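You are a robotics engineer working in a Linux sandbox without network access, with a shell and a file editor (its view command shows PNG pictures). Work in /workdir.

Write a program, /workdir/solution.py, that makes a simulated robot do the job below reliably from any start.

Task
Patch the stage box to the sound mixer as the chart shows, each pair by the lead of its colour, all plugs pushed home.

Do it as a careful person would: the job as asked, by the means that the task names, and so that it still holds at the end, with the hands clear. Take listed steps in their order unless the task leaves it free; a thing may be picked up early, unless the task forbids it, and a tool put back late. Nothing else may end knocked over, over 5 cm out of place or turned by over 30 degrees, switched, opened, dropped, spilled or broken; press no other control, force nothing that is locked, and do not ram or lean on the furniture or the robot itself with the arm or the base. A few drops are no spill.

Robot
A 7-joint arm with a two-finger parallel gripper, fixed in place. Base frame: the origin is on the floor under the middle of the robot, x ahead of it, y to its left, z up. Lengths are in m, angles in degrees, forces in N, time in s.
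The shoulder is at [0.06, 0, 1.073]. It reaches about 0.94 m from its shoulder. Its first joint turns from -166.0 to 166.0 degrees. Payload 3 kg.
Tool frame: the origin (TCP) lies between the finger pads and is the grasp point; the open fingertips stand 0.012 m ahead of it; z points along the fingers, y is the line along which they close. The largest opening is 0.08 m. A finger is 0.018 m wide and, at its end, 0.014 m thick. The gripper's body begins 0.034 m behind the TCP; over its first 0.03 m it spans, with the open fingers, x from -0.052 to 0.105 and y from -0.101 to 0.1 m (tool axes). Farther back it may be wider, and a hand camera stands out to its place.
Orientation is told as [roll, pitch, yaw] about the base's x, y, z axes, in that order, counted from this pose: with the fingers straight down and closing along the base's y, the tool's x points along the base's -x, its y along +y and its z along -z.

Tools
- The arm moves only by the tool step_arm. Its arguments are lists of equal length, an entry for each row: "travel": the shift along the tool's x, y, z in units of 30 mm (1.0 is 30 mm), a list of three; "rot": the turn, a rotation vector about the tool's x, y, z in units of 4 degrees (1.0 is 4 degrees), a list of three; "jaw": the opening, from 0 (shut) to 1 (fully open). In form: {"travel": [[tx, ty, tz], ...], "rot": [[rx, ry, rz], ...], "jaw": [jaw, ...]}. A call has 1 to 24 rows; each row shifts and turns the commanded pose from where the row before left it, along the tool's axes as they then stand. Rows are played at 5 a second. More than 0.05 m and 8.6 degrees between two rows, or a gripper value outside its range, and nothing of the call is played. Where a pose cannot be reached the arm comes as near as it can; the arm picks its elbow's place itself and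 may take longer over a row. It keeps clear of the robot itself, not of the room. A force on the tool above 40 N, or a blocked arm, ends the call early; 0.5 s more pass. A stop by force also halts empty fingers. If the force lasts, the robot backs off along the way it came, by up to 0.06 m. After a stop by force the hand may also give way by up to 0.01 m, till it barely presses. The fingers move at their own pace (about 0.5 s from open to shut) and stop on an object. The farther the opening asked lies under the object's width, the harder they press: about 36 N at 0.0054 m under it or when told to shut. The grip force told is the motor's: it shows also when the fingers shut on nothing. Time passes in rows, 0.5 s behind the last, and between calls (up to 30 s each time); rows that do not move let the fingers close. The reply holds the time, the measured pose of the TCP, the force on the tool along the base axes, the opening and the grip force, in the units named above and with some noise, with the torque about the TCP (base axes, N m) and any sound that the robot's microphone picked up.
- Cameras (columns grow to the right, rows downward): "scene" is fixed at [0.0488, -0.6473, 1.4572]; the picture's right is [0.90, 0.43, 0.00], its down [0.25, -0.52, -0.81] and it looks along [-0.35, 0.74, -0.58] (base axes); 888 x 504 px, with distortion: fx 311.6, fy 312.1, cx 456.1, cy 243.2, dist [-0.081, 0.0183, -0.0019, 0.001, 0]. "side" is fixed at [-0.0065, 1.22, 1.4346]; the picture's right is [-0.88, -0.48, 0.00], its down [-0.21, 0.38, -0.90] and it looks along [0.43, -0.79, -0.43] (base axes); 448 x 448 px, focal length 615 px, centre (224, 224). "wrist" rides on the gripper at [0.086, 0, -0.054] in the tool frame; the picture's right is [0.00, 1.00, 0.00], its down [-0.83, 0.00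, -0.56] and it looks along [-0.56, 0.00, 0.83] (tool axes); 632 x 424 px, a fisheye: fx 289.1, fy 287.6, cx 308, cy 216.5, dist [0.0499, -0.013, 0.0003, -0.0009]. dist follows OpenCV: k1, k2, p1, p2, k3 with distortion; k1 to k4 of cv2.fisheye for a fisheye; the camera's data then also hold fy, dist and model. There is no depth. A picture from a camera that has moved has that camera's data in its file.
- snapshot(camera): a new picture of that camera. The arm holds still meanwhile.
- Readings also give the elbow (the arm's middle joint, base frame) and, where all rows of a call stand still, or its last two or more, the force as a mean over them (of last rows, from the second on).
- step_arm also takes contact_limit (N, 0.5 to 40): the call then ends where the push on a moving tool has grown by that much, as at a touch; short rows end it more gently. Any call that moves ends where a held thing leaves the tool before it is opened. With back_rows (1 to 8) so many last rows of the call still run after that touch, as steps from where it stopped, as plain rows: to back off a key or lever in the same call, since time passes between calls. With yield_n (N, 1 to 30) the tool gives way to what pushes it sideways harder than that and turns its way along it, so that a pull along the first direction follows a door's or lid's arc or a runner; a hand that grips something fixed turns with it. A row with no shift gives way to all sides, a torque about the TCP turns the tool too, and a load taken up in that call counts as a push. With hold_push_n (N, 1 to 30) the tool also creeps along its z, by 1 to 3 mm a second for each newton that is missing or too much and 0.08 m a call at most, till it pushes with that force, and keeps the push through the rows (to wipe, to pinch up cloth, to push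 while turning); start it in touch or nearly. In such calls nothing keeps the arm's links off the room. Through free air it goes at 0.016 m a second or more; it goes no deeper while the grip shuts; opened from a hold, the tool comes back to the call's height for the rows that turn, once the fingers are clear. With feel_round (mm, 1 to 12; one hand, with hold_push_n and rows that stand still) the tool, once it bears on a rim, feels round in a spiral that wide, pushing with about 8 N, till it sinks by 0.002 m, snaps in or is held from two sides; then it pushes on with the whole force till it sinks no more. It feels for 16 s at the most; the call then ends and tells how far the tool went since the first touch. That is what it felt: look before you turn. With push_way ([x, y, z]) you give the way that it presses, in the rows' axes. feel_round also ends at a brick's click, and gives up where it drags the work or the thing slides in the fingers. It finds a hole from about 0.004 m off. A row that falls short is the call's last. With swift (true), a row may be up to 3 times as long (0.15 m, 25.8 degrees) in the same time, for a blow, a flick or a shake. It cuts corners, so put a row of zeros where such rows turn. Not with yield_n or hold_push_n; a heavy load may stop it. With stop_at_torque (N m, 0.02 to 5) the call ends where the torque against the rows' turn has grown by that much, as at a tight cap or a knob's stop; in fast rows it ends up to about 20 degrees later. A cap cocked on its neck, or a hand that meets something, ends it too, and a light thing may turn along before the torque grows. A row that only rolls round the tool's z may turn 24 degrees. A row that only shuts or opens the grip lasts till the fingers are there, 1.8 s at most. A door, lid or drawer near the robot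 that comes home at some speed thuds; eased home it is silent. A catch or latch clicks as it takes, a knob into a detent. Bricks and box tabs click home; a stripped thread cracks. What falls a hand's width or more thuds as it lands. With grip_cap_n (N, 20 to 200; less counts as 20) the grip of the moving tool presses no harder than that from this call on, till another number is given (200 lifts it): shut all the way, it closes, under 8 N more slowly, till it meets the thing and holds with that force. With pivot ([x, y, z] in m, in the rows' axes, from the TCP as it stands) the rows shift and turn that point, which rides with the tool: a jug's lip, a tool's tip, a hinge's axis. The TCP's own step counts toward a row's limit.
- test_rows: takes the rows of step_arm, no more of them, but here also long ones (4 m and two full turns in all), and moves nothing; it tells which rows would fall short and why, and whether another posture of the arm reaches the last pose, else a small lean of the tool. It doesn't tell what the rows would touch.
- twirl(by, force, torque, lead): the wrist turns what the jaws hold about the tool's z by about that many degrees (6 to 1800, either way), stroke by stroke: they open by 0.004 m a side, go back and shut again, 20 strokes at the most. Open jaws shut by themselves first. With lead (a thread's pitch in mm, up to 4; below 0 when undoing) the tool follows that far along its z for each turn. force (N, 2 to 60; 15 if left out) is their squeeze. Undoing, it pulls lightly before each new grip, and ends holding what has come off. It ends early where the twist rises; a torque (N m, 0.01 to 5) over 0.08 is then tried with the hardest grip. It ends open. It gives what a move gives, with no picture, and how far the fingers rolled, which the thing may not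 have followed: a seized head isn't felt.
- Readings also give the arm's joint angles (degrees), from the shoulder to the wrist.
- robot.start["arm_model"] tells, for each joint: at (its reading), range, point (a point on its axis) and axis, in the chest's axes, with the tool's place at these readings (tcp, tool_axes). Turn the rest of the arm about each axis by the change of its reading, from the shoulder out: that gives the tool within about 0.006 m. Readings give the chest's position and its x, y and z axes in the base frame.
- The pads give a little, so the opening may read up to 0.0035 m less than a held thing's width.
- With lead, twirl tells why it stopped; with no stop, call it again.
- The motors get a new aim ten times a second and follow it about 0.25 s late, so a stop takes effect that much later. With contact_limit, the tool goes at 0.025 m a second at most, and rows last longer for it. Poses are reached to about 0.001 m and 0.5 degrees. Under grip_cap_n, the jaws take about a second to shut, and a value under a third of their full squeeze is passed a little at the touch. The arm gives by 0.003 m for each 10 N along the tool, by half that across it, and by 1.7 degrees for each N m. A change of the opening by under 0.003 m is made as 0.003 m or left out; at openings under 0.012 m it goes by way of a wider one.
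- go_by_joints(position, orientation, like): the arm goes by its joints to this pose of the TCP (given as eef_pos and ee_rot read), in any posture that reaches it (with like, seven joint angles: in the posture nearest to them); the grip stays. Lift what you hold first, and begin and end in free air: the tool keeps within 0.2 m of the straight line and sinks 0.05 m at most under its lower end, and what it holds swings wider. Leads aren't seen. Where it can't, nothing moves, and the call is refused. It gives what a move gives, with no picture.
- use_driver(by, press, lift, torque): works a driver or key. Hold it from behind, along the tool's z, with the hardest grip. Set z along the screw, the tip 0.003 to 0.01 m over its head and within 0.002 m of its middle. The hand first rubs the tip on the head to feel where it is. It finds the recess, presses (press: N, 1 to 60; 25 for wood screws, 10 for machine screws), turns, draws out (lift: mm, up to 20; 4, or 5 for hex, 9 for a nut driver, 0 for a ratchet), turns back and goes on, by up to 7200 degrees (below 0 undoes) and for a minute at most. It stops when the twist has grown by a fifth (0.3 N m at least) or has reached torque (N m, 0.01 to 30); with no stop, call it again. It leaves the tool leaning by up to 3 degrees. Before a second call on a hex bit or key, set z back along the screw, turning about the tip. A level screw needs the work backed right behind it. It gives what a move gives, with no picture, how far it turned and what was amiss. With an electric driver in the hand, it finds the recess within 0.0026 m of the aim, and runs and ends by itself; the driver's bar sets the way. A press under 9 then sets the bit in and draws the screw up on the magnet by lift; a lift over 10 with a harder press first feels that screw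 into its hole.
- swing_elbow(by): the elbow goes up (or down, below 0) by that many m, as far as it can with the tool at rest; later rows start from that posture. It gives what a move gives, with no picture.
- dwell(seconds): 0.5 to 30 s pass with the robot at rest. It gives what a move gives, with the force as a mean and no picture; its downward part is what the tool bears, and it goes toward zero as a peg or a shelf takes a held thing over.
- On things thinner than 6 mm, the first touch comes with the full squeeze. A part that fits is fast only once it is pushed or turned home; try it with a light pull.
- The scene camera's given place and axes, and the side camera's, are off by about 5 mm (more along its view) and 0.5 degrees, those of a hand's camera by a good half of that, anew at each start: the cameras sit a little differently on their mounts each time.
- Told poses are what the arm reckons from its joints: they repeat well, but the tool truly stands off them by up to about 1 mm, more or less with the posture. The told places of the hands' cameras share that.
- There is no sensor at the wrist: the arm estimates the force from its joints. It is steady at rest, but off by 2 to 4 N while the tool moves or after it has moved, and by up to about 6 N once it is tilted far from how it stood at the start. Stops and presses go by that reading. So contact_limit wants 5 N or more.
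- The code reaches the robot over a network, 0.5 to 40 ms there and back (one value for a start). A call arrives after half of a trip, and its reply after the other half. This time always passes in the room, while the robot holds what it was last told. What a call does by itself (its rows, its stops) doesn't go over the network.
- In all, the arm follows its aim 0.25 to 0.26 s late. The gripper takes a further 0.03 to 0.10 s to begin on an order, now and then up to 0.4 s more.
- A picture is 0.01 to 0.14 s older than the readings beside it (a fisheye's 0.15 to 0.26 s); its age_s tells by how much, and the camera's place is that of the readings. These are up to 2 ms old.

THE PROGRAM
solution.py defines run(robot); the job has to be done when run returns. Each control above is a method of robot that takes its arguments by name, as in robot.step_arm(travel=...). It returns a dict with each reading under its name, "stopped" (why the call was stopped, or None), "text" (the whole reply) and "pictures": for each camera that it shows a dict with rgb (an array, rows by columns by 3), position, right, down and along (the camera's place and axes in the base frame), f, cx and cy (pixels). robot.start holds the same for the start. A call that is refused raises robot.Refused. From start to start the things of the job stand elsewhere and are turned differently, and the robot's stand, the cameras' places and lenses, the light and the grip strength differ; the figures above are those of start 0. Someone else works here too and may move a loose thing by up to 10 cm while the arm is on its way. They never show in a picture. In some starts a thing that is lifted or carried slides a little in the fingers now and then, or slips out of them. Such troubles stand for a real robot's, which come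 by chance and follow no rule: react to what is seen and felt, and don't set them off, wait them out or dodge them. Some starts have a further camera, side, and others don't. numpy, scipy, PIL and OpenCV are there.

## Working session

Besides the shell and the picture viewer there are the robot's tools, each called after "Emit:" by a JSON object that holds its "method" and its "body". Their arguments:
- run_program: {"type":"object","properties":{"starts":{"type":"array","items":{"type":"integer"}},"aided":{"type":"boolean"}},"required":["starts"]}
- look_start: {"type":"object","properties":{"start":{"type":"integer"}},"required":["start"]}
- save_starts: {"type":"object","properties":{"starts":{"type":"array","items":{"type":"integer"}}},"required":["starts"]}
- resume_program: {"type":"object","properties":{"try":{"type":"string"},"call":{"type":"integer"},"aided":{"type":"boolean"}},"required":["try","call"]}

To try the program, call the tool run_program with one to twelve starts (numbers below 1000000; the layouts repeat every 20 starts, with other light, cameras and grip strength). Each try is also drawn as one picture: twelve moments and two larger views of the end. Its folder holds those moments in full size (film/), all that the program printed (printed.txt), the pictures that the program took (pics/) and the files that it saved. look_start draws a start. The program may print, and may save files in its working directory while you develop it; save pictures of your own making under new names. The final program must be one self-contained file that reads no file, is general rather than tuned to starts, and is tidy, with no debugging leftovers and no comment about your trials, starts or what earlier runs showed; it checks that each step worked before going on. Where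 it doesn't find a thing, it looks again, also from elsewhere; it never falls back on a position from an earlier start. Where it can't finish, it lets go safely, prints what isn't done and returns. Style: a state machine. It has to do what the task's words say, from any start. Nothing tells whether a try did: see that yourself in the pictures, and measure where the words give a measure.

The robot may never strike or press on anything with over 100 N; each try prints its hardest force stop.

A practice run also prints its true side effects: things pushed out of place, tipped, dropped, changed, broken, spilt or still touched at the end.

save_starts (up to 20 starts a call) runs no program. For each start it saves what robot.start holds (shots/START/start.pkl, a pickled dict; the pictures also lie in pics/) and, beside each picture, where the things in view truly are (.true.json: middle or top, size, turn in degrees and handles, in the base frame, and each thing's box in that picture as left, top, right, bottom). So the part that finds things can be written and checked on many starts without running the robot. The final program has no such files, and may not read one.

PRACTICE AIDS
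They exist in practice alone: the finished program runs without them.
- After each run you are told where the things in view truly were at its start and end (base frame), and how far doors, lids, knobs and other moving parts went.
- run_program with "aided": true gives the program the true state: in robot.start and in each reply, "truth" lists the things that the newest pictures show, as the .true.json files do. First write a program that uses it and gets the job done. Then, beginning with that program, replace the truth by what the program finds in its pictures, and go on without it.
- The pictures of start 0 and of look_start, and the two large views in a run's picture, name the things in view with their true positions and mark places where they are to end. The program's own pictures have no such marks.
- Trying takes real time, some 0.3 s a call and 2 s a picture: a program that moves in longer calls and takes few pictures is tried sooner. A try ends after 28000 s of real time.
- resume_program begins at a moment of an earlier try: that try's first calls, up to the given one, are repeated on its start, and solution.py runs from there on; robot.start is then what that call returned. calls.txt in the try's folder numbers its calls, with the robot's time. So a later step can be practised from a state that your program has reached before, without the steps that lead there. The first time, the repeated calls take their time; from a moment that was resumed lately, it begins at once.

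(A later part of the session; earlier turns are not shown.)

```bash
cd /workdir && cat src/a_head.py src/b_boxes.py src/c_chart.py
```

```text
"""Patch the stage box to the sound mixer as the chart shows.

The hand camera finds the two rows of sockets and reads the chart against the
labels on the boxes.  Then one plug after the other is picked up, measured in
the fingers and pushed home.  A plug that the hand cannot take from the side is
first pinched by the ends of its barrel and laid down where there is room.

Lengths are in metres and angles in degrees.
"""
import itertools
from collections import Counter
from dataclasses import dataclass
from functools import cached_property, lru_cache

import cv2
import numpy as np
from scipy.optimize import least_squares, linear_sum_assignment
from scipy.spatial.transform import Rotation

UP = np.array([0.0, 0.0, 1.0])

# A plug, measured along its axis from the middle of its barrel.
BARREL_HALF, BARREL_RADIUS = 0.0152, 0.007
PIN_END, PIN_RADIUS = 0.045, 0.0032
BOOT_END, BOOT_MIDDLE = -0.025, -0.0205
CORD_RADIUS, CORD_LENGTH = 0.0025, 0.51
CORD_BEND, EASY_SPAN = 0.11, 0.45           # a seated plug's cord bends so far back, and then spans this
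HUES = {"red": 357.0, "orange": 26.0, "yellow": 51.0, "green": 134.0, "blue": 217.0}
COLOURS = (*HUES, "white")

# A box and its row of sockets.
SOCKETS, SOCKET_PITCH, SOCKET_HEIGHT = 6, 0.04, 0.04
RING_RADIUS, HOLE_RADIUS, LABEL_RISE = 0.0086, 0.004, 0.022
HOME_DEPTH, HOME_TOLERANCE = 0.0305, 0.0015  # of a pin's tip behind the ring
BOX_LENGTH, BOX_DEPTH, BOX_HEIGHT = 0.26, 0.12, 0.076
USUAL_TABLE_HEIGHT = 0.75

# The arm and the hand.
WRIST_TO_TCP, WRIST_OFFSET, LONGEST_STRETCH = 0.207, 0.088, 0.708
YAW_RANGE = (-108, 198)
FINGERTIP, FINGER_HALF_WIDTH, FULL_OPENING = 0.012, 0.009, 0.08

# How the hand works.
DEEP_GRIP = 0.0048                          # the fingertips' depth under a plug's axis
PINCH_RISE, PINCH_OPENING = 0.004, 0.044    # their height over it, and their gap, for a pinch
SPARE = 0.002                               # room for the error of a plug's place in a scan
HOVER, CARRY_HEIGHT, TRAVEL_HEIGHT = 0.045, 0.1, 0.135


# --------------------------------------------------------------------------
# Geometry
# --------------------------------------------------------------------------

def unit(v):
    v = np.asarray(v, float)
    return v / (np.linalg.norm(v, axis=-1, keepdims=True) + 1e-12)


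def heading(yaw):
    """The level unit vector at this yaw."""
    return np.array([np.cos(np.radians(yaw)), np.sin(np.radians(yaw)), 0.0])


def yaw_of(v):
    return float(np.degrees(np.arctan2(v[1], v[0])))


def wrap(angle):
    return (angle + 180.0) % 360.0 - 180.0


def flat_distance(a, b):
    return float(np.linalg.norm((np.asarray(a) - b)[:2]))


def tool_axes(yaw, lean=0.0, roll=0.0):
    """Tool axes with the camera facing `yaw` and the fingers leaning that way by `lean`."""
    turn = Rotation.from_euler("xyz", [roll, -lean, yaw], degrees=True)
    return turn.as_matrix() @ np.diag([-1.0, 1.0, -1.0])


def measured_pose(reading):
    turn = Rotation.from_euler("xyz", reading["ee_rot"], degrees=True)
    return np.array(reading["eef_pos"], float), turn.as_matrix() @ tool_axes(0)


def hand_parts(opening):
    """The hand as blocks, each with its limits along the tool's x, y and z."""
    half = opening / 2
    parts = [((-0.052, -0.02), (-0.017, 0.017), (-0.09, -0.044)),
             ((0.06, 0.1), (-0.014, 0.014), (-0.075, -0.048))]
    for side in (-1, 1):
        parts.append(((-0.0095, 0.0095), (side * half, side * (half + 0.0135)), (-0.011, FINGERTIP)))
        parts.append(((-0.011, 0.011), (side * (half + 0.005), side * (half + 0.022)), (-0.034, -0.009)))
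        for y in np.arange(0, 0.1, 0.025):
            parts.append(((-0.019, 0.019), (side * y, side * (y + 0.026)), (-0.07, -0.034)))
    return parts


def grid(*axes):
    """All combinations of the given values, one in each row."""
    return np.stack(np.meshgrid(*axes, indexing="ij"), -1).reshape(-1, len(axes))


# --------------------------------------------------------------------------
# Pictures
# --------------------------------------------------------------------------

class View:
    """A fisheye picture of the hand camera, with the camera's place."""

    def __init__(self, picture, reading, mount_error=np.zeros(6)):
        self.rgb = np.ascontiguousarray(picture["rgb"])
        self.tool_position, self.tool_axes = measured_pose(reading)
        self.opening = reading["opening"]
        self.focal = np.array([picture["f"], picture["fy"]], float)
        self.middle = np.array([picture["cx"], picture["cy"]], float)
        self.dist = np.asarray(picture["dist"], float)
        self.told_position = np.asarray(picture["position"], float)
        told_axes = np.column_stack([picture["right"], picture["down"], picture["along"]])
        self.told_axes = Rotation.from_matrix(told_axes).as_matrix()
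        self.correct(mount_error)

    def correct(self, mount_error):
        """Allow for the camera's shift and turn on its mount, given in its own axes."""
        self.position = self.told_position + self.told_axes @ mount_error[:3]
        self.axes = self.told_axes @ Rotation.from_rotvec(mount_error[3:]).as_matrix()

    def _stretch(self, angle):
        square, k = angle * angle, self.dist
        return 1 + square * (k[0] + square * (k[1] + square * (k[2] + square * k[3])))

    def project(self, points):
        local = (np.asarray(points, float) - self.position) @ self.axes
        radius = np.hypot(local[..., 0], local[..., 1]) + 1e-12
        angle = np.arctan2(radius, local[..., 2])
        scale = angle * self._stretch(angle) / radius
        return self.middle + self.focal * local[..., :2] * scale[..., None]

    def rays(self, pixels):
        plane = (np.asarray(pixels, float) - self.middle) / self.focal
        radius = np.linalg.norm(plane, axis=-1, keepdims=True) + 1e-12
        angle = radius
        for _ in range(8):
            angle = radius / self._stretch(angle)
        return np.concatenate([plane / radius * np.sin(angle), np.cos(angle)], -1) @ self.axes.T

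    def hit(self, pixels, point, normal):
        """Where the rays of these pixels meet a plane."""
        rays = self.rays(pixels)
        length = ((point - self.position) @ normal) / (rays @ normal)
        return self.position + rays * length[..., None]

    def shows(self, pixels):
        """Which pixels lie within the picture and the lens's circle."""
        height, width = self.rgb.shape[:2]
        inside = ((pixels > 2) & (pixels < [width - 3, height - 3])).all(-1)
        return inside & (np.linalg.norm(pixels - self.middle, axis=-1) < 0.475 * width)

    def cover(self, solids):
        """A mask of the pixels that convex solids cover, each given by points on it."""
        mask = np.zeros(self.rgb.shape[:2], np.float32)
        for points in solids:
            outline = cv2.convexHull(np.round(self.project(points) * 16).astype(np.int32))
            cv2.fillConvexPoly(mask, outline, 1.0, shift=4)
        return mask

    @cached_property
    def hand(self):
        """A mask of the pixels that the hand itself covers."""
        return self.cover(self.tool_position + grid(*part) @ self.tool_axes.T
                          for part in hand_parts(self.opening) if part[0][1] < 0.05)

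    @cached_property
    def fingers(self):
        """Like `hand`, but a little smaller, so that the flanks of a held plug lie outside it."""
        return cv2.erode(self.hand, np.ones((1, 11)))

    @cached_property
    def tones(self):
        return blur(self.rgb.astype(np.float32), 0.6)

    @cached_property
    def light(self):
        """The brightness round each pixel, against which its edges are weighed."""
        return blur(grey(self.rgb), 4.0) + 25

    @cached_property
    def shares(self):
        return colour_shares(blur(self.rgb, 0.6), white_of(self.rgb))


def sample(image, pixels):
    """An image's values at any array of pixel places."""
    count = pixels[..., 0].size
    flat = np.zeros((-(-count // 1024) * 1024, 2), np.float32)
    flat[:count] = pixels.reshape(-1, 2)
    values = cv2.remap(image, flat.reshape(-1, 1024, 2), None, cv2.INTER_LINEAR,
                       borderMode=cv2.BORDER_REPLICATE)
    return values.reshape(len(flat), -1)[:count].reshape(pixels.shape[:-1] + image.shape[2:])


class Sheet:
    """A rectangle in the room, cut into square cells, onto which views are redrawn."""

    def __init__(self, centre, right, down, width, height, cell):
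        self.right, self.down, self.cell = right, down, cell
        columns, rows = int(round(width / cell)) + 1, int(round(height / cell)) + 1
        self.corner = centre - (right * (columns - 1) + down * (rows - 1)) * cell / 2
        self.points = self.point(*np.meshgrid(np.arange(columns), np.arange(rows)))

    def point(self, column, row):
        return self.corner + self.cell * (np.multiply.outer(column, self.right)
                                          + np.multiply.outer(row, self.down))

    def cells(self, points):
        offset = (np.asarray(points) - self.corner) / self.cell
        return np.stack([offset @ self.right, offset @ self.down], -1)

    def draw(self, view, image=None):
        """The view (or an image made of it) on this sheet, and which cells it covers."""
        pixels = view.project(self.points)
        image = view.rgb if image is None else image
        return sample(image.astype(np.float32), pixels), view.shows(pixels)


def grey(rgb):
    return rgb.astype(np.float32).mean(-1)


def blur(image, sigma):
    return cv2.GaussianBlur(image, (0, 0), sigma)


def disc(radius):
    size = 2 * int(round(radius)) + 1
    return cv2.getStructuringElement(cv2.MORPH_ELLIPSE, (size, size))


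def peaks(score, floor, spacing):
    """Local maxima above a floor as (column, row, value), the best first."""
    top = (score >= cv2.dilate(score, disc(spacing))) & (score > floor)
    rows, columns = np.nonzero(top)
    return sorted(zip(columns, rows, score[rows, columns]), key=lambda peak: -peak[2])


def summit(score):
    """The highest point of a score map, to a fraction of a cell, and its value."""
    row, column = np.unravel_index(np.argmax(score), score.shape)
    place = np.array([column, row], float)
    if 0 < row < score.shape[0] - 1 and 0 < column < score.shape[1] - 1:
        for k, (a, b, c) in enumerate((score[row, column - 1:column + 2], score[row - 1:row + 2, column])):
            place[k] += 0.5 * (a - c) / min(a - 2 * b + c, -1e-9)
    return place, float(score[row, column])


def colour_shares(rgb, white, palest=0.22):
    """For each hue of the leads, how surely (0 to 1) each pixel has it."""
    balanced = np.clip(rgb.astype(np.float32) / 255 * (white.mean() / white), 0, 1).astype(np.float32)
    hue, saturation, value = np.moveaxis(cv2.cvtColor(balanced, cv2.COLOR_RGB2HSV), -1, 0)
    vivid = np.clip((saturation - palest) / 0.2, 0, 1) * np.clip((saturation * value - 0.04) / 0.04, 0, 1)
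    bounds = {"red": (335, 372), "orange": (12, 41), "yellow": (41, 75), "green": (95, 170), "blue": (198, 232)}
    shares = {}
    for colour, (low, high) in bounds.items():
        inside = (high - low) / 2 - np.abs(wrap(hue - (low + high) / 2))
        shares[colour] = (vivid * np.clip(0.5 + inside / 6, 0, 1)).astype(np.float32)
    return shares


def white_of(rgb):
    """The colour that grey things have in this picture."""
    pixels = rgb[::4, ::4].reshape(-1, 3).astype(np.float32)
    high, low = pixels.max(1), pixels.min(1)
    pale = pixels[(high < 250) & (low > 0.7 * high) & (high > np.percentile(high, 35))]
    return np.median(pale, 0) if len(pale) > 100 else np.ones(3, np.float32)


# --------------------------------------------------------------------------
# The boxes
# --------------------------------------------------------------------------

@dataclass
class Box:
    """A box, placed by the middle of its row of sockets and the way that plugs go in."""
    middle: np.ndarray
    yaw: float

    @property
    def inward(self):
        return heading(self.yaw)

    @property
    def right(self):
        return heading(self.yaw - 90)

    def socket(self, index):
        return self.middle + np.multiply.outer((np.asarray(index) - (SOCKETS - 1) / 2) * SOCKET_PITCH, self.right)

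    def local(self, points):
        """Points as (to the right, in front of the face, above the table)."""
        offset = np.asarray(points) - self.middle
        return np.stack([offset @ self.right, -offset @ self.inward, offset[..., 2] + SOCKET_HEIGHT], -1)

    def distance(self, points):
        """How far points are from the box."""
        middle = np.array([0, -BOX_DEPTH / 2, 0])
        half = np.array([BOX_LENGTH / 2, BOX_DEPTH / 2, BOX_HEIGHT])
        return np.linalg.norm(np.maximum(np.abs(self.local(points) - middle) - half, 0), axis=-1)


def between(boxes):
    """The line through both rows of sockets, as one box."""
    across = boxes[1].middle - boxes[0].middle
    yaw = yaw_of(across) + 90 * np.sign(across @ boxes[0].right)
    return Box((boxes[0].middle + boxes[1].middle) / 2, wrap(yaw))


def glimpse_stage_box(view, shoulder):
    """A rough place for the stage box: the largest blue patch of a box's size within reach."""
    blue = colour_shares(blur(view.rgb, 1.0), white_of(view.rgb))["blue"]
    centre = np.array([shoulder[0], shoulder[1], USUAL_TABLE_HEIGHT + BOX_HEIGHT / 2])
    sheet = Sheet(centre, heading(-90), heading(180), 2.1, 2.1, 0.005)
    share, covered = sheet.draw(view, blue)
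    mask = ((share > 0.5) & covered).astype(np.uint8)
    mask = cv2.morphologyEx(cv2.morphologyEx(mask, cv2.MORPH_OPEN, disc(2)), cv2.MORPH_CLOSE, disc(5))
    outlines = cv2.findContours(mask, cv2.RETR_EXTERNAL, cv2.CHAIN_APPROX_SIMPLE)[0]
    for outline in sorted(outlines, key=cv2.contourArea, reverse=True):
        corners = sheet.point(*cv2.boxPoints(cv2.minAreaRect(outline)).T)
        short, long = sorted((corners[1] - corners[0], corners[2] - corners[1]), key=np.linalg.norm)
        if 0.17 < np.linalg.norm(long) < 0.42 and 0.07 < np.linalg.norm(short) < 0.26:
            inward = unit(np.cross(UP, long))
            inward *= np.sign(inward @ (corners.mean(0) - centre))
            return Box(corners.mean(0) - inward * np.linalg.norm(short) * 0.4, yaw_of(inward))
    return None


def ring_pattern(cell, scale=1.0):
    """A socket as it looks from the front: a dark hole in a light ring on a darker face."""
    half = int(round(1.3 * RING_RADIUS * scale / cell))
    radius = np.hypot(*np.mgrid[-half:half + 1, -half:half + 1]) * cell / scale
    ring = np.clip((RING_RADIUS - radius) / cell + 0.5, 0, 1) * np.clip((radius - HOLE_RADIUS) / cell + 0.5, 0, 1)
    return blur(ring.astype(np.float32), 0.0005 / cell)


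def match_row(view, near):
    """The row of sockets in a view, given a box that stands roughly where it is."""
    sheet = Sheet(near.middle, near.right, -UP, 0.7, 0.3, 0.001)
    image, covered = sheet.draw(view, grey(view.rgb))
    score = np.zeros(image.shape, np.float32)
    for scale in (0.7, 0.83, 1.0, 1.2, 1.45):
        pattern = ring_pattern(sheet.cell, scale)
        half = len(pattern) // 2
        inner = score[half:-half, half:-half]
        np.maximum(inner, cv2.matchTemplate(image, pattern, cv2.TM_CCOEFF_NORMED), out=inner)
    found = peaks(score * covered, 0.68, 8)[:24]
    pixels = np.array([view.project(sheet.point(column, row)) for column, row, _ in found])
    rows = []
    for first, last in itertools.permutations(pixels, 2):
        rays = view.rays([first, last])
        if rays[:, 2].max() > -0.1:
            continue
        ends = rays / -rays[:, 2:]
        ends = view.position + ends * (SOCKETS - 1) * SOCKET_PITCH / np.linalg.norm(ends[1] - ends[0])
        box = Box(ends.mean(0), yaw_of(ends[1] - ends[0]) + 90)
        expected = view.project(box.socket(np.arange(SOCKETS)))
        miss = np.linalg.norm(expected[:, None] - pixels, axis=-1).min(1)
        if miss.max() < 2.0 and abs(wrap(box.yaw - near.yaw)) < 45 and np.linalg.norm(box.middle - near.middle) < 0.16:
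            rows.append((miss.max(), box))
    return min(rows, key=lambda row: row[0])[1] if rows else None


def find_row(view, near):
    """As `match_row`, but bearing a wrong guess at the box's yaw and distance."""
    rows = (match_row(view, Box(near.middle + shift * near.inward, near.yaw + turn))
            for turn in (0, -14, 14, -28, 28) for shift in (0, -0.05, 0.05))
    return next((row for row in rows if row is not None), None)


def locate_ring(view, box, centre, search=0.005, hidden=None):
    """The pixel of a socket's middle, if its ring shows near `centre`.

    `hidden` tells which pixels of the view something else covers.
    """
    cell = 0.0004
    pattern = ring_pattern(cell)
    size = (len(pattern) - 1) * cell + 2 * search
    sheet = Sheet(centre, box.right, -UP, size, size, cell)
    image, covered = sheet.draw(view, grey(view.rgb))
    if hidden is not None:
        covered &= sheet.draw(view, hidden)[0] < 0.5
    weight = covered.astype(np.float32)
    ones = np.ones_like(pattern)

    def total(picture, kernel):
        return cv2.matchTemplate(picture * weight, kernel, cv2.TM_CCORR).astype(float)

    image = (image - image.mean()) / 255
    count = total(weight, ones) + 1e-6
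    sum_image, sum_pattern = total(image, ones), total(weight, pattern)
    spread = (total(image ** 2, ones) - sum_image ** 2 / count) * (total(weight, pattern ** 2) - sum_pattern ** 2 / count)
    score = (total(image, pattern) - sum_image * sum_pattern / count) / np.sqrt(np.maximum(spread, 1e-3))
    place, value = summit(score * (count > 0.35 * pattern.size))
    if value < 0.75 or place.min() < 1 or place.max() > len(score) - 2:
        return None
    return view.project(sheet.point(*(place + len(pattern) // 2)))


def faces_camera(view, box, centre):
    """Whether a socket is seen from near enough and squarely enough to be measured."""
    sight = centre - view.position
    return np.linalg.norm(sight) < 0.36 and unit(sight) @ box.inward > 0.5


def calibrate(views, boxes, mount_error, search):
    """Fit the boxes' places and the camera's error on its mount to the rings in all views.

    Returns the boxes, the mount error and the typical miss in pixels.
    """
    sightings = []
    for view in views:
        view.correct(mount_error)
        for b, box in enumerate(boxes):
            for index in range(SOCKETS):
                if faces_camera(view, box, box.socket(index)):
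                    pixel = locate_ring(view, box, box.socket(index), search)
                    if pixel is not None:
                        sightings.append((view, b, index, pixel))

    def unpack(x):
        return [Box(np.array([*x[7 + 3 * b:9 + 3 * b], x[6]]), x[9 + 3 * b]) for b in range(len(boxes))]

    def misses(x):
        fitted = unpack(x)
        for view in views:
            view.correct(x[:6])
        miss = [view.project(fitted[b].socket(index)) - pixel for view, b, index, pixel in sightings]
        return np.concatenate([*miss, x[:3] / 0.003, x[3:6] / np.radians(0.3)])

    start = np.concatenate([mount_error, [boxes[0].middle[2]], *([*box.middle[:2], box.yaw] for box in boxes)])
    fit = least_squares(misses, start, loss="soft_l1", f_scale=0.5, x_scale="jac")
    miss = misses(fit.x)[:-6]
    enough = all(sum(s[1] == b for s in sightings) >= 2 * SOCKETS for b in range(len(boxes)))
    return unpack(fit.x), fit.x[:6], float(np.median(np.abs(miss))) if enough else np.inf


def top_marks(view, box, margin=0.0):
    """The print and the knobs on a box's top, as seen from straight above."""
    centre = box.middle + BOX_DEPTH / 2 * box.inward + (BOX_HEIGHT - SOCKET_HEIGHT) * UP
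    sheet = Sheet(centre, box.right, -box.inward, BOX_LENGTH - 0.01 + 2 * margin, BOX_DEPTH - 0.01 + 2 * margin, 0.001)
    image, covered = sheet.draw(view, np.log(grey(view.rgb) + 25))
    seen = cv2.erode((covered & (sheet.draw(view, view.hand)[0] < 0.5)).astype(np.uint8), disc(5))
    return (blur(image, 1.0) - blur(image, 4.0)) * seen


def track_box(view, box, marks):
    """Where a box stands now, by the marks on its top, or None if they don't show."""
    def search(box, margin, turns):
        results = []
        for turn in turns:
            turned = Box(box.middle, box.yaw + turn)
            place, value = summit(cv2.matchTemplate(top_marks(view, turned, margin), marks, cv2.TM_CCORR_NORMED))
            shift = place * 0.001 - margin
            results.append((value, Box(box.middle + shift @ [turned.right, -turned.inward], turned.yaw)))
        return max(results, key=lambda result: result[0])

    value, found = search(box, 0.015, np.arange(-4, 4.1, 1))
    if value < 0.6:
        found = search(box, 0.12, np.arange(-36, 37, 2))[1]
    value, found = search(found, 0.005, np.arange(-1, 1.1, 0.125))
    return found if value > 0.5 else None


# --------------------------------------------------------------------------
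# The chart
# --------------------------------------------------------------------------

def word_shape(ink, margin=0, stretch=1.0, slant=0.0):
    """A word's ink, centred and brought to a standard size, with a margin to slide it in."""
    weight = (np.clip(ink - 0.3 * np.percentile(ink, 98), 0, None) + 1e-9).ravel()
    cells = grid(np.arange(ink.shape[0]), np.arange(ink.shape[1]))[:, ::-1]
    centre = np.average(cells, 0, weight)
    spread = np.sqrt(np.average((cells - centre) ** 2, 0, weight))
    x, y = np.meshgrid(np.arange(-40 - 4 * margin, 41 + 4 * margin), np.arange(-12 - margin, 13 + margin))
    x, y = x * stretch * spread[0] / 18, y * spread[1] / 5.5
    return blur(sample(np.pad(ink, 1), centre + 1 + np.stack([x + slant * y, y], -1)), 1.0)


def match_word(ink, labels):
    """How well a word matches each of a box's labels."""
    shapes = [word_shape(ink, 2, stretch, slant) for stretch, slant in grid(np.linspace(0.9, 1.1, 7), [-0.15, 0, 0.15])]
    return [np.mean([max(cv2.matchTemplate(shape, look, cv2.TM_CCOEFF_NORMED).max() for shape in shapes)
                     for look in label] or 0.0) for label in labels]


def read_labels(views, box):
    """For each socket the shape of its label, in the two views that show it best."""
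    labels = []
    for index in range(SOCKETS):
        centre = box.socket(index) + LABEL_RISE * UP
        sheet = Sheet(centre, box.right, -UP, 0.97 * SOCKET_PITCH, 0.017, 0.0004)
        shapes = []
        for view in sorted(views, key=lambda view: -unit(centre - view.position) @ box.inward
                           / np.linalg.norm(centre - view.position)):
            image, covered = sheet.draw(view, grey(view.rgb))
            if covered.all() and not sheet.draw(view, view.hand)[0].any():
                shapes.append(word_shape(np.clip(image - np.percentile(image, 30), 0, None)))
        labels.append(shapes[:2])
    return labels


def find_chart_rows(view, boxes):
    """The pixels of both ends of each coloured lead drawn on the chart, from the top down."""
    front = between(boxes)
    centre = front.middle + front.inward * (BOX_DEPTH + 0.08) + 0.1 * UP
    sheet = Sheet(centre, front.right, -UP, 0.7, 0.4, 0.001)
    sights = sheet.points - view.position
    clear = np.ones(sights.shape[:2], bool)
    for box in boxes:
        top = view.position + sights * ((box.middle[2] - SOCKET_HEIGHT + BOX_HEIGHT - view.position[2])
                                        / np.minimum(sights[..., 2:], -1e-6))
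        clear &= (box.local(top)[..., 1] < -BOX_DEPTH - 0.004) | (np.abs(box.local(top)[..., 0]) > BOX_LENGTH)
    rows = []
    for colour, share in colour_shares(blur(view.rgb, 0.6), white_of(view.rgb), 0.12).items():
        image, covered = sheet.draw(view, share)
        mask = cv2.morphologyEx(((image > 0.5) & covered & clear).astype(np.uint8), cv2.MORPH_OPEN, np.ones((3, 3)))
        mask = cv2.morphologyEx(mask, cv2.MORPH_CLOSE, np.ones((1, 41)))
        outlines = cv2.findContours(mask, cv2.RETR_EXTERNAL, cv2.CHAIN_APPROX_NONE)[0]
        if not outlines:
            return None
        filled = cv2.drawContours(np.zeros_like(mask), [max(outlines, key=cv2.contourArea)], 0, 1, -1)
        cells = np.argwhere(filled)[:, ::-1].astype(float)
        along = np.linalg.svd(cells - cells.mean(0), full_matrices=False)[2][0]
        along *= np.sign(along[0])
        reach = (cells - cells.mean(0)) @ along
        ends = cells.mean(0) + np.outer([reach.min(), reach.max()], along)
        rows.append((colour, ends))
    rows.sort(key=lambda row: row[1][:, 1].mean())
    return sheet, rows


def read_chart(view, boxes, labels):
    """For each colour its socket on either box, or None where the chart can't be read for sure."""
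    found = find_chart_rows(view, boxes)
    if found is None:
        return None
    sheet, rows = found
    ends = np.concatenate([row[1] for row in rows])
    readings = []
    for white_row in range(len(COLOURS)):
        lines = [line for line in range(len(COLOURS)) if line != white_row]
        ideal = np.array([(side, line) for line in lines for side in (-1.0, 1.0)])
        mapping = cv2.findHomography(ideal, ends)[0]
        if mapping is None or np.abs(cv2.perspectiveTransform(ideal[None], mapping)[0] - ends)[:, 1].max() > 3:
            continue
        colours = [row[0] for row in rows]
        colours.insert(white_row, "white")
        sockets, doubt = [], 0.0
        for columns, names in zip((np.linspace(-2.15, -1.08, 130), np.linspace(1.1, 1.7, 72)), labels):
            likeness = []
            for line in range(len(COLOURS)):
                places = np.stack(np.meshgrid(columns, line + np.linspace(-0.42, 0.42, 40)), -1)
                cells = cv2.perspectiveTransform(places, mapping)
                image = sample(grey(view.rgb), view.project(sheet.point(cells[..., 0], cells[..., 1])))
                ink = cv2.morphologyEx(image, cv2.MORPH_BLACKHAT, np.ones((25, 13)))
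                likeness.append(match_word(ink, names))
            likeness = np.array(likeness)
            order = linear_sum_assignment(-likeness)[1]
            matched = likeness[:, order]
            own = np.diag(matched)
            margin = (own[:, None] + own - matched - matched.T + np.eye(len(own))).min()
            doubt = max(doubt, 0.6 - own.min(), 0.06 - margin)
            sockets.append(order)
        if doubt <= 0:
            readings.append({colour: (int(a), int(b)) for colour, a, b in zip(colours, *sockets)})
    return readings[0] if len(readings) == 1 else None
```

```bash
cd /workdir && cat src/d_plugs.py src/e_arm.py
```

```text
# --------------------------------------------------------------------------
# The plugs
# --------------------------------------------------------------------------

@dataclass(eq=False)
class Plug:
    """A plug, placed by the middle of its barrel and the way its pin points."""
    colour: str
    centre: np.ndarray
    axis: np.ndarray
    score: float = 0.0

    @property
    def yaw(self):
        return yaw_of(self.axis)

    @property
    def slope(self):
        return float(np.degrees(np.arcsin(self.axis[2])))

    def point(self, along):
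        return self.centre + np.multiply.outer(along, self.axis)

    def spine(self):
        """Points along the plug and its radius at each."""
        along = np.linspace(BOOT_END, PIN_END, 15)
        return self.point(along), np.where(np.abs(along) <= BARREL_HALF, BARREL_RADIUS, PIN_RADIUS)

    def solid(self, start, end, radius):
        """Points round both ends of a stretch of the plug."""
        side = unit(np.cross(self.axis, UP))
        angles = np.linspace(0, 2 * np.pi, 12, endpoint=False)
        rim = radius * (np.outer(np.cos(angles), side) + np.outer(np.sin(angles), np.cross(side, self.axis)))
        return np.concatenate([self.point(start) + rim, self.point(end) + rim])


class TableMap:
    """A view redrawn as seen from above, with what each cell seems to show."""

    def __init__(self, view, sheet, hidden):
        self.sheet, self.view = sheet, view
        rgb, covered = sheet.draw(view)
        self.seen = covered & (sheet.draw(view, hidden)[0] < 0.5)
        self.shares = {colour: sheet.draw(view, share)[0] * self.seen for colour, share in view.shares.items()}
        self.coloured = np.max(list(self.shares.values()), 0)
        light = rgb.max(-1)
        coarse = cv2.resize(np.clip(light, 0, 255).astype(np.uint8), None, fx=0.5, fy=0.5, interpolation=cv2.INTER_AREA)
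        table = cv2.resize(cv2.medianBlur(coarse, 21), light.shape[::-1]).astype(np.float32)
        self.ratio = (light + 4) / (table + 4)
        plain = (1 - self.coloured) * self.seen
        self.shares["white"] = plain * np.clip((self.ratio - 0.82) / 0.36, 0, 1)
        self.black = self.seen * np.clip((0.8 - self.ratio) / 0.35, 0, 1)
        self.metal = cv2.dilate(plain * np.clip((np.abs(self.ratio - 1) - 0.06) / 0.25, 0, 1), disc(1))
        self.clutter = np.maximum(self.coloured, np.clip((np.abs(self.ratio - 1) - 0.08) / 0.08, 0, 1) * self.seen)

    def likeness(self, colour, centres, yaws):
        """How much plugs with these places and yaws (arrays of equal shape) look like being there."""
        forward = np.stack([np.cos(np.radians(yaws)), np.sin(np.radians(yaws)), 0 * yaws], -1)
        ahead = np.stack([forward @ self.sheet.right, forward @ self.sheet.down], -1) * 0.001 / self.sheet.cell
        aside = ahead[..., ::-1] * [-1, 1]
        cells = self.sheet.cells(centres)

        def values(image, along, across):
            spots = grid(along, across)
            return sample(image, cells[..., None, :] + spots[:, :1] * ahead[..., None, :]
                          + spots[:, 1:] * aside[..., None, :])

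        share = self.shares[colour]
        barrel = np.linspace(-12, 12, 7)
        boot = values(self.black, [-19, -21, -23], [-1, 1]).mean(-1)
        pin = values(self.metal, np.linspace(20, 43, 7), [0]).mean(-1)
        cord = values(share, [-29, -32, -35], [-1.5, 0, 1.5]).max(-1)
        if colour != "white":
            body = values(share, barrel * 1.08, [-4.5, 0, 4.5]).mean(-1)
            around = values(share, [-10, 0, 10], [-10.5, 10.5]).mean(-1) + values(share, [-20, 20], [-6, 6]).mean(-1)
            stray = values(share, [22, 26], [0]).mean(-1)
            return (body - 0.25 * around) * (0.35 + 0.3 * boot + 0.15 * pin + 0.2 * cord - 0.2 * stray)
        left, inner_left, middle, inner_right, right = (values(self.ratio, barrel, [t]) for t in (-10, -5, 0, 5, 10))
        flanks = np.minimum(*(np.clip(0.3 + (inner - outer) / 0.1, 0, 1).mean(-1)
                              for inner, outer in ((inner_left, left), (inner_right, right))))
        ridge = (middle - np.maximum(inner_left, inner_right)).mean(-1) / np.maximum(middle.mean(-1) - 0.9, 0.2)
        blemish = values(np.maximum(self.black, self.coloured), barrel * 1.08, [-3, 0, 3]).mean(-1)
        spread = np.minimum(*(values(self.black, [-21], [t])[..., 0] for t in (-9, 9)))
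        endless = values(share, [22, 28, 34, 40, 52, 58], [0]).mean(-1)
        return (np.sqrt(flanks * boot) * (0.4 + 0.4 * pin + 0.2 * cord) - blemish - 0.5 * spread
                - np.clip(ridge - 0.2, 0, 1) - 0.8 * np.clip(endless - 0.6, 0, 1))

    def find_plugs(self, colour):
        """The plugs of a colour that lie on the table, the surest first."""
        if colour == "white":
            boots = peaks(blur(self.black, 2.0) - blur(self.black, 7.0), 0.15, 5)[:60]
            spots = np.array([self.sheet.point(column, row) for column, row, _ in boots]).reshape(-1, 1, 3)
            yaws = np.tile(np.arange(0.0, 360, 5), (len(spots), 1))
            centres = spots - BOOT_MIDDLE * np.array([heading(yaw) for yaw in np.arange(0.0, 360, 5)])
        else:
            barrels = peaks(blur(self.shares[colour], 5.0), 0.45, 8)[:20]
            spots = np.array([self.sheet.point(column, row) for column, row, _ in barrels]).reshape(-1, 1, 3)
            yaws = np.tile(np.arange(0.0, 360, 10), (len(spots), 1))
            centres = np.repeat(spots, yaws.shape[1], 1)
        if len(spots) == 0:
            return []
        scores = self.likeness(colour, centres, yaws)
        plugs = []
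        for k in np.argsort(-scores.max(1))[:6]:
            half_turns = np.abs(wrap(yaws[k] - yaws[k, scores[k].argmax()])) > 90
            for best in (scores[k].argmax(), (scores[k] - 9 * ~half_turns).argmax()):
                plugs.append(self.settle(colour, centres[k, best], yaws[k, best]))
        return distinct(plugs)

    def settle(self, colour, centre, yaw):
        """The best fitting plug near a guess."""
        steps = grid(*[(-2, -1, 0, 1, 2)] * 3)
        for size in (2.0, 1.0, 0.5):
            centres = centre + 0.001 * size * steps * [1, 1, 0]
            yaws = yaw + 2 * size * steps[:, 2]
            scores = self.likeness(colour, centres, yaws) - 1e-4 * np.abs(steps).sum(1)
            centre, yaw = centres[scores.argmax()], yaws[scores.argmax()]
        return Plug(colour, centre, heading(yaw), float(scores.max()))


def distinct(plugs, spacing=0.012):
    """The plugs in order of their scores, without those that repeat a better one."""
    kept = []
    for plug in sorted(plugs, key=lambda plug: -plug.score):
        if all(flat_distance(plug.centre, other.centre) > spacing
               and flat_distance(plug.point(BOOT_MIDDLE), other.point(BOOT_MIDDLE)) > 0.008 for other in kept):
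            kept.append(plug)
    return kept


def outline_of(plug, eye, pin=True):
    """Points on the plug's outline as seen from `eye`, the outline's direction and a weight for each."""
    sight = eye - plug.centre
    towards = sight - (sight @ plug.axis) * plug.axis
    distance, towards = np.linalg.norm(towards), unit(towards)
    side = np.cross(plug.axis, towards)
    from_behind = -(sight @ plug.axis) > 0.3 * distance

    def flanks(alongs, radius, weight):
        angle = np.degrees(np.arccos(min(radius / distance, 0.9)))
        return [(along, radius, sign * angle, 0, weight) for along in alongs for sign in (-1, 1)]

    def arc(along, radius, angles, weight):
        return [(along, radius, sign * angle, 1, weight) for angle in angles for sign in (-1, 1)]

    parts = flanks(np.linspace(-0.0135, 0.0135, 9), P['r'], 1.0)
    parts += arc(P['front'], P['r'], (10, 30, 45, 60) if from_behind else (40, 50, 60, 70), 1.0)
    parts += arc(P['rear'], P['rr'], (110, 120, 130, 140) if from_behind else (40, 50, 60, 70), 1.0)
    if pin:
        parts += flanks(np.linspace(0.032, 0.042, 4), P['pr'], 0.3) + arc(P['tip'], P['tr'], (10, 35), 0.7)
    along, radius, angle, round_about, weights = np.array(parts).T[:, :, None]
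    cos, sin = np.cos(np.radians(angle)), np.sin(np.radians(angle))
    points = plug.centre + along * plug.axis + radius * (cos * towards + sin * side)
    return points, np.where(round_about, cos * side - sin * towards, plug.axis), weights[:, 0]

P=dict(r=0.00675,front=0.0151,rear=-0.0148,rr=0.0067,pr=0.003,tip=0.044,tr=0.0028)

def edges_along(plug, view, offsets, pin):
    """The outline's pixels and normals, the strength of edges at offsets across it, and the points' weights."""
    points, tangents, weights = outline_of(plug, view.position, pin)
    pixels = view.project(points)
    normals = unit(view.project(points + 1e-4 * tangents) - pixels)[:, ::-1] * [-1, 1]
    profile = sample(view.tones, pixels[:, None] + offsets[:, None] * normals[:, None])
    light = sample(view.light, pixels)[:, None]
    strength = np.linalg.norm(np.gradient(profile, offsets, axis=1), axis=-1) / light
    return pixels, normals, strength, weights * (view.shows(pixels) & (sample(view.fingers, pixels) < 0.5))


def fit_plug(guess, view, slack, pin=True):
    """Move a plug till its outline lies on the edges in a view.

    `slack` is how far the guess may be off: along the plug, sideways, up, in yaw and in slope.
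    The result's score is the share of the outline that has an edge under it.
    """
    side = unit(np.cross(UP, guess.axis))
    up = np.cross(guess.axis, side)
    offsets = np.arange(-8, 8.01, 0.25)

    def moved(x):
        shift, turn = (x * slack)[:3], np.radians((x * slack)[3:])
        return Plug(guess.colour, guess.centre + shift @ [guess.axis, side, up], unit(guess.axis + turn @ [side, up]))

    def support(x):
        _, _, strength, weights = edges_along(moved(x), view, np.linspace(-1, 1, 5), pin)
        return weights @ np.tanh(strength.max(1) / 0.12) / max(weights.sum(), 1.0)

    def refine(x):
        for reach in (3.0, 2.5, 2.0, 1.5, 1.2, 1.0, 1.0):
            pixels, normals, strength, weights = edges_along(moved(x), view, offsets, pin)
            nearness = np.exp(-0.5 * (offsets / reach) ** 2)
            pull = strength ** 3 * nearness + 1e-12
            miss = pull @ offsets / pull.sum(1)
            slopes = np.stack([((view.project(outline_of(moved(x + step), view.position, pin)[0]) - pixels)
                                * normals).sum(1) / 0.01 for step in 0.01 * np.eye(5)], 1)
            trust = weights * np.tanh((strength * nearness).max(1) / 0.12) / (0.3 + (miss / reach) ** 2)
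            x = x + np.linalg.solve(np.eye(5) + slopes.T @ (slopes * trust[:, None]), slopes.T @ (miss * trust) - x)
        return x

    fits = [refine(np.array([along, 0, 0, 0, 0.0])) for along in (0, -1, 1, -2, 2)]
    best = max(fits, key=lambda x: support(x) - 0.002 * x @ x)
    plug = moved(best)
    plug.score = float(support(best))
    return plug


# --------------------------------------------------------------------------
# The arm
# --------------------------------------------------------------------------

@dataclass
class Pose:
    """A place of the TCP, with the hand's yaw and lean as in `tool_axes`."""
    position: np.ndarray
    yaw: float
    lean: float = 0.0

    @property
    def axes(self):
        return tool_axes(self.yaw, self.lean)

    def shifted(self, offset):
        return Pose(self.position + offset, self.yaw, self.lean)

    def at_height(self, z):
        return self.shifted((z - self.position[2]) * UP)


class Arm:
    """Straight moves, the grip and the hand camera."""

    def __init__(self, robot):
        self.robot, self.reading = robot, robot.start
        chest = np.array(robot.start["chest axes"]).T
        self.shoulder = robot.start["chest position"] + chest @ robot.start["arm_model"]["point"][1]
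        self.asked_opening = FULL_OPENING
        self.mount_error = np.zeros(6)
        self.heard = ""

    @property
    def position(self):
        return measured_pose(self.reading)[0]

    @property
    def axes(self):
        return measured_pose(self.reading)[1]

    @property
    def pose(self):
        _, pitch, yaw = self.reading["ee_rot"]
        return Pose(self.position, yaw, -pitch)

    @property
    def opening(self):
        return self.reading["opening"]

    def unwound(self, position, yaw):
        """The yaw as the last joint has to reach it, counted from the arm's own direction."""
        return (yaw - yaw_of(position - self.shoulder) + 135) % 360 - 135

    def stretch(self, pose):
        """How far the wrist is from the shoulder in a pose."""
        along = pose.axes[:, 2]
        offset = pose.position - WRIST_TO_TCP * along - self.shoulder
        sideways = np.linalg.norm(offset - (offset @ along) * along)
        return float(np.hypot(sideways - WRIST_OFFSET, offset @ along))

    def reaches(self, pose, margin=0.0):
        return (self.stretch(pose) <= LONGEST_STRETCH - margin
                and YAW_RANGE[0] <= self.unwound(pose.position, pose.yaw) <= YAW_RANGE[1])

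    def within_reach(self, pose):
        """The pose, drawn toward the shoulder as far as needed."""
        while self.stretch(pose) > LONGEST_STRETCH - 0.01:
            pose = pose.shifted(0.005 * unit((self.shoulder - pose.position) * [1, 1, 0]))
        return pose

    def play(self, travel, rot, **options):
        """Play rows given in m and degrees.  Tells why they were stopped, or None."""
        jaw = min(self.asked_opening / FULL_OPENING, 1.0)
        for first in range(0, len(travel), 24):
            rows = slice(first, first + 24)
            self.reading = self.robot.step_arm(travel=(np.array(travel[rows]) / 0.03).tolist(),
                                               rot=(np.array(rot[rows]) / 4).tolist(),
                                               jaw=[jaw] * len(travel[rows]), **options)
            self.heard += str(self.reading.get("heard") or "")
            if self.reading["stopped"]:
                return self.reading["stopped"]
        return None

    def move(self, *poses, step=0.035, turn=7.0, **options):
        """Go through the poses in straight lines.  Tells why it was stopped, or None."""
        def angles(position, roll, lean, yaw):
            return np.array([yaw_of(position - self.shoulder) + self.unwound(position, yaw), lean, roll])

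        position, axes = measured_pose(self.reading)
        roll, pitch, yaw = self.reading["ee_rot"]
        start = angles(position, roll, -pitch, yaw)
        travel, rot = [], []
        for pose in poses:
            end, way = angles(pose.position, 0.0, pose.lean, pose.yaw), pose.position - position
            count = int(max(np.linalg.norm(way) / step, np.linalg.norm(end - start) / turn)) + 1
            for k in range(1, count + 1):
                following = tool_axes(*(start + (end - start) * k / count))
                travel.append(axes.T @ way / count)
                rot.append(Rotation.from_matrix(axes.T @ following).as_rotvec(degrees=True))
                axes = following
            travel.append(np.zeros(3))
            rot.append(np.zeros(3))
            position, start = pose.position, end
        return self.play(travel, rot, **options)

    def shift(self, offset, step=0.002, **options):
        """Shift the commanded pose, keeping any push that it has."""
        count = int(np.linalg.norm(offset) / step) + 1
        return self.play([self.axes.T @ offset / count] * count, [np.zeros(3)] * count, **options)

    def wait(self, rows=1, **options):
        return self.play([np.zeros(3)] * rows, [np.zeros(3)] * rows, **options)

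    def is_at(self, pose):
        return np.linalg.norm(self.position - pose.position) < 0.0025 and abs(wrap(self.pose.yaw - pose.yaw)) < 3

    def is_twisted(self):
        """Whether the elbow or the forearm has drifted to where the joints would run into their limits."""
        joints = self.reading["joint angles"]
        return abs(joints[2]) > 40 or abs(joints[4]) > 100

    def untwist(self):
        """Bring the elbow back over the line from the shoulder to the hand."""
        like = [yaw_of(self.position - self.shoulder), 15, 0, self.reading["joint angles"][3], 0, 50,
                -self.unwound(self.position, self.pose.yaw)]
        self.reading = self.robot.go_by_joints(position=self.position.tolist(), orientation=self.reading["ee_rot"],
                                               like=[float(angle) for angle in like])

    def grip(self, opening, **options):
        self.asked_opening = opening
        self.wait(3, **options)

    def look(self):
        picture = self.robot.snapshot(camera="wrist")["pictures"]["wrist"]
        return View(picture, self.reading, self.mount_error)
```

```bash
cd /workdir && cat src/f_room.py
```

```text
# --------------------------------------------------------------------------
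# Room for the hand
# --------------------------------------------------------------------------

@dataclass
class Grasp:
    """A way to take a plug, with the plug as it will lie between the shut fingers."""
    plug: Plug
    pose: Pose
    opening: float
    room: float

    def fits(self, opening):
        """Whether the shut fingers' opening is that of this grasp."""
        return abs(opening - (0.03 if self.opening == PINCH_OPENING else 0.0125)) < 0.003

    def pose_for(self, laid):
        """The hand's pose that puts the plug in another place."""
        turn = laid.yaw - self.plug.yaw
        offset = Rotation.from_euler("z", turn, degrees=True).apply(self.pose.position - self.plug.centre)
        return Pose(laid.centre + offset, self.pose.yaw + turn, self.pose.lean)


@lru_cache(maxsize=None)
def hand_points(opening):
    """Points all over the underside of the hand, in the tool frame."""
    parts = [grid(*(np.linspace(low, high, int(abs(high - low) / 0.009) + 2) for low, high in part[:2]), [max(part[2])])
             for part in hand_parts(opening)]
    return np.concatenate(parts)


def partner_of(end):
    return end[0], 1 - end[1]


def find_edge(views, front, beyond):
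    """The table's front edge, as a box's face: the straightest step of colour, at least so far from `front`."""
    centre = front.middle - (beyond + 0.05) * front.inward - SOCKET_HEIGHT * UP
    sheet = Sheet(centre, front.right, -front.inward, 0.9, 0.34, 0.002)
    lines = [Box(front.middle - out * front.inward, front.yaw + turn)
             for out, turn in grid(beyond + np.arange(0, 0.15, 0.002), np.arange(-15, 15.1, 0.25))]
    cells = sheet.cells([line.middle + np.outer(np.linspace(-0.44, 0.44, 111), line.right) for line in lines])
    support = length = 0
    for view in views:
        image, covered = sheet.draw(view)
        image = np.log(cv2.medianBlur(image.astype(np.uint8), 9).astype(np.float32) + 25)
        step = np.linalg.norm(cv2.Sobel(image - blur(image, 3), cv2.CV_32F, 0, 1), axis=-1)
        seen = sample(cv2.erode(covered.astype(np.float32), disc(5)), cells)
        support += (np.tanh(sample(step, cells) / 0.3) * seen).sum(1)
        length += seen.sum(1)
    return lines[np.argmax(support / (length + 20))]


class Table:
    """What is known of the things on the table, and where that leaves room for the hand."""

    def __init__(self, arm, boxes, marks):
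        self.arm, self.boxes, self.marks = arm, boxes, marks
        self.front = between(boxes)
        self.height = boxes[0].middle[2] - SOCKET_HEIGHT
        self.sockets = {}      # (colour, box number): socket number
        self.seated = set()    # those of these ends that are plugged in
        self.loose = {}        # end: the plug that is to go there
        self.maps = []         # of the latest scan
        self.edge = None       # the table's front edge

    def socket(self, end):
        return self.boxes[end[1]].socket(self.sockets[end])

    def seated_plug(self, end):
        inward = self.boxes[end[1]].inward
        return Plug(end[0], self.socket(end) + (HOME_DEPTH - PIN_END) * inward, inward)

    def from_edge(self, point):
        return -self.edge.local(point)[..., 1]

    def slack(self, end):
        """How much cord is left over, and would shove the lead's other plug along, once this end is plugged in."""
        other = self.loose.get(partner_of(end))
        return 0.0 if other is None else EASY_SPAN - flat_distance(self.seated_plug(end).point(-CORD_BEND), other.centre)

    def track_boxes(self, view):
        """Follow a box that is in view, since a push may shift it."""
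        for number, box in enumerate(self.boxes):
            if abs(box.local(view.position)[0]) < 0.16:
                found = track_box(view, box, self.marks[number])
                ends = [0, SOCKETS - 1]
                if found is not None and np.linalg.norm(found.socket(ends) - box.socket(ends), axis=-1).max() > 0.001:
                    self.boxes[number] = found

    def hidden(self, view):
        """A mask of the pixels where the hand, a box or a seated plug hides the table."""
        edges = np.linspace(-BOX_LENGTH / 2, BOX_LENGTH / 2, 11)
        solids = [box.middle + grid(stretch, [0, BOX_DEPTH], [-SOCKET_HEIGHT, BOX_HEIGHT - SOCKET_HEIGHT])
                  @ [box.right, box.inward, UP] for box in self.boxes for stretch in zip(edges, edges[1:])]
        solids += [self.seated_plug(end).solid(BOOT_END, BARREL_HALF, BARREL_RADIUS + 0.001) for end in self.seated]
        return np.maximum(view.hand, view.cover(solids))

    def map(self, view, centre, width, depth):
        centre = np.array([centre[0], centre[1], self.height + BARREL_RADIUS])
        return TableMap(view, Sheet(centre, self.front.right, -self.front.inward, width, depth, 0.001), self.hidden(view))

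    def clearance(self, pose, opening, others):
        """The least gap between the hand and the things that it must not touch."""
        points = pose.position + hand_points(round(opening, 3)) @ pose.axes.T
        body = points[(points - pose.position) @ pose.axes[:, 2] < -0.02]
        gaps = [min(box.distance(points).min() for box in self.boxes) - 0.003,
                body[:, 2].min() - self.height - 2 * BARREL_RADIUS]
        spines = [plug.spine() for plug in others if flat_distance(plug.centre, pose.position) < 0.1]
        along = np.arange(BARREL_HALF, BOOT_END, -0.005)
        spines += [(self.seated_plug(end).point(along), np.where(along > -BARREL_HALF, 0.009, 0.006))
                   for end in self.seated if flat_distance(self.socket(end), pose.position) < 0.15]
        for centres, radii in spines:
            offsets = points[:, None] - centres
            offsets[..., 2] = np.maximum(offsets[..., 2], 0)
            gaps.append((np.linalg.norm(offsets, axis=-1) - radii).min())
        return float(min(gaps))

    def lean_for(self, end):
        """The least lean at which the arm can push a plug into this socket with some stretch to spare."""
        box = self.boxes[end[1]]
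        for lean in range(4, 16):
            if self.arm.reaches(Pose(self.socket(end) + 0.01 * UP, box.yaw, lean), 0.008):
                break
        return lean

    def others(self, plug):
        return [other for other in self.loose.values()
                if other.colour != plug.colour or flat_distance(other.centre, plug.centre) > 0.03]

    def best_grasp(self, ways, others, spare):
        """The first of some grasps that has ample room, or else the roomiest, or None."""
        best = None
        for plug, pose, opening in ways:
            if self.arm.reaches(pose, 2 * spare):
                room = self.clearance(pose, opening, others)
                if best is None or room > best.room + 0.0005:
                    best = Grasp(plug, pose, opening, room)
                if room > 0.002 + spare:
                    break
        return best if best is not None and best.room > spare - 0.001 else None

    def side_grasp(self, plug, end, spare=0.0, others=None):
        """A grasp by the flanks with which the plug can be pushed into its socket, or None."""
        side, lean = unit(np.cross(UP, plug.axis)), self.lean_for(end) + plug.slope

        def ways():
            for opening, aside, along in itertools.product((0.028, 0.024, 0.02), (0, -1, 1), (-0.002, -0.005, 0.001)):
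                grip = plug.point(along) + aside * (opening / 2 - 0.0095) * side
                yield plug, Pose(grip + (FINGERTIP - DEEP_GRIP) * UP, plug.yaw, lean), opening

        return self.best_grasp(ways(), self.others(plug) if others is None else others, spare)

    def any_grasp(self, plug, spare=0.0):
        """A grasp that is good enough to move the plug: by the ends of its barrel or by its flanks, or None."""
        def stances(turn):
            if heading(plug.yaw + turn) @ self.front.inward < 0:
                turn += 180
            return [(turn, lean) for lean in (0, 10, 18, 24)] + [(turn + 180, lean) for lean in (0, -10, -20, -30)]

        def ways():
            for skew in (0, -10, 10, -20, 20):
                squared = Plug(plug.colour, plug.centre, heading(plug.yaw + skew))
                for aside, (turn, lean) in itertools.product((0, -0.003, 0.003), stances(90)):
                    axes = tool_axes(squared.yaw + turn, lean)
                    position = plug.centre - (FINGERTIP + PINCH_RISE) * axes[:, 2] + aside * axes[:, 0]
                    position[2] += BARREL_HALF * abs(plug.axis[2])
                    yield squared, Pose(position, squared.yaw + turn, lean), PINCH_OPENING
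                for turn, lean in stances(0):
                    axes = tool_axes(squared.yaw + turn, lean)
                    tip = plug.centre + (FINGER_HALF_WIDTH * abs(axes[2, 0]) - DEEP_GRIP) * UP
                    yield squared, Pose(tip - FINGERTIP * axes[:, 2], squared.yaw + turn, lean), 0.027

        return self.best_grasp(ways(), self.others(plug), spare)

    def clutter(self, points):
        """How surely something lies at these points of the table, by the latest scan."""
        nearest = min(self.maps, key=lambda table_map: flat_distance(table_map.view.position, points.mean(0)))
        return sample(nearest.clutter, nearest.sheet.cells(points))

    def in_the_way(self, end):
        """The ends whose plugs this end's plug would shut in, or its cord would sweep against the box."""
        box, width = self.boxes[end[1]], 0.13 if partner_of(end) in self.seated else 0.075
        return [other for other, plug in self.loose.items() if other != end and box.distance(plug.centre) < 0.1
                and np.abs((plug.spine()[0] - self.socket(end)) @ box.right).min() < width - 0.025]

    def awkwardness(self, laid, end, source, others):
        """How ill a place suits a plug whose cord comes from `source`, as a length."""
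        from_boxes = min(box.distance(laid.centre) for box in self.boxes)
        own_socket = self.front.local(self.socket(end))[0]
        past_socket = np.sign(own_socket) * (self.front.local(laid.centre)[0] - own_socket)
        spine = laid.spine()[0]
        beside = laid.centre + grid([-0.008, 0, 0.008], np.linspace(-0.016, 0.016, 11)) @ [laid.axis, np.cross(UP, laid.axis)]
        cord = laid.centre + np.outer(np.arange(0.03, 0.2, 0.01), unit((source - laid.centre) * [1, 1, 0]))
        gap, cord_gap = 0.04, 0.03
        for other in others:
            gap = min(gap, np.linalg.norm(spine[:, None] - other.point([BOOT_END, 0, 0.02, PIN_END]), axis=-1).min())
            cord_gap = min(cord_gap, np.linalg.norm(cord - other.centre, axis=-1).min())
        return (0.15 * self.clutter(spine).mean() + 0.1 * self.clutter(beside).mean() - 4 * gap - 4 * cord_gap
                + 2 * max(0.15 - from_boxes, 0) + 2 * max(0.05 - self.from_edge(laid.centre), 0)
                + 1.5 * max(0.02 - past_socket, 0))

    def free_place(self, end, grasp, draw_out):
        """The hand's pose for laying a plug where it can be taken by its flanks, or None.

        With `draw_out` the place is as far from the socket of the lead's other end
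        as the cord will span; else the cord stays as taut as it is.
        """
        plug, partner, others = grasp.plug, partner_of(end), self.others(grasp.plug)
        bend = self.seated_plug(partner).point(-CORD_BEND)
        if partner in self.seated:
            source = bend
        else:
            source = self.loose[partner].centre if partner in self.loose else plug.point(-CORD_LENGTH)
        anchor, span = (bend, EASY_SPAN) if draw_out else (source, flat_distance(plug.centre, source))
        swing = 0.5 * np.clip(wrap(plug.yaw - yaw_of(plug.centre - source)), -40, 40)
        side = np.sign(self.front.local(self.socket(end))[0])
        places = []
        for across, from_edge in grid(np.arange(0.1, 0.431, 0.015), np.arange(0.025, 0.2, 0.005)):
            centre = self.edge.middle + side * across * self.edge.right + from_edge * self.edge.inward
            centre[2] = self.height + BARREL_RADIUS
            pull = flat_distance(centre, anchor) - span
            if pull < max(EASY_SPAN - span, 0) + 0.06:
                laid = Plug(plug.colour, centre, heading(yaw_of(centre - source) + swing))
                cost = (0.5 * flat_distance(centre, plug.centre) + 0.5 * abs(from_edge - self.from_edge(plug.centre))
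                        + (1 + draw_out) * abs(pull) + self.awkwardness(laid, end, source, others))
                places.append((cost, laid))
        best_places = [laid for _, laid in sorted(places, key=lambda place: place[0])[:80]]
        for springs, place, turn in itertools.product(((0, -12, 12), (0,)), best_places, (0, -15, 15, -30, 30)):
            laid = [Plug(place.colour, place.centre, heading(place.yaw + turn + spring)) for spring in springs]
            pose = grasp.pose_for(laid[0])
            if (self.arm.reaches(pose) and self.clearance(pose, grasp.opening, others) > 0.002
                    and all(self.side_grasp(each, end, SPARE, others) for each in laid)):
                return pose
        return None
```

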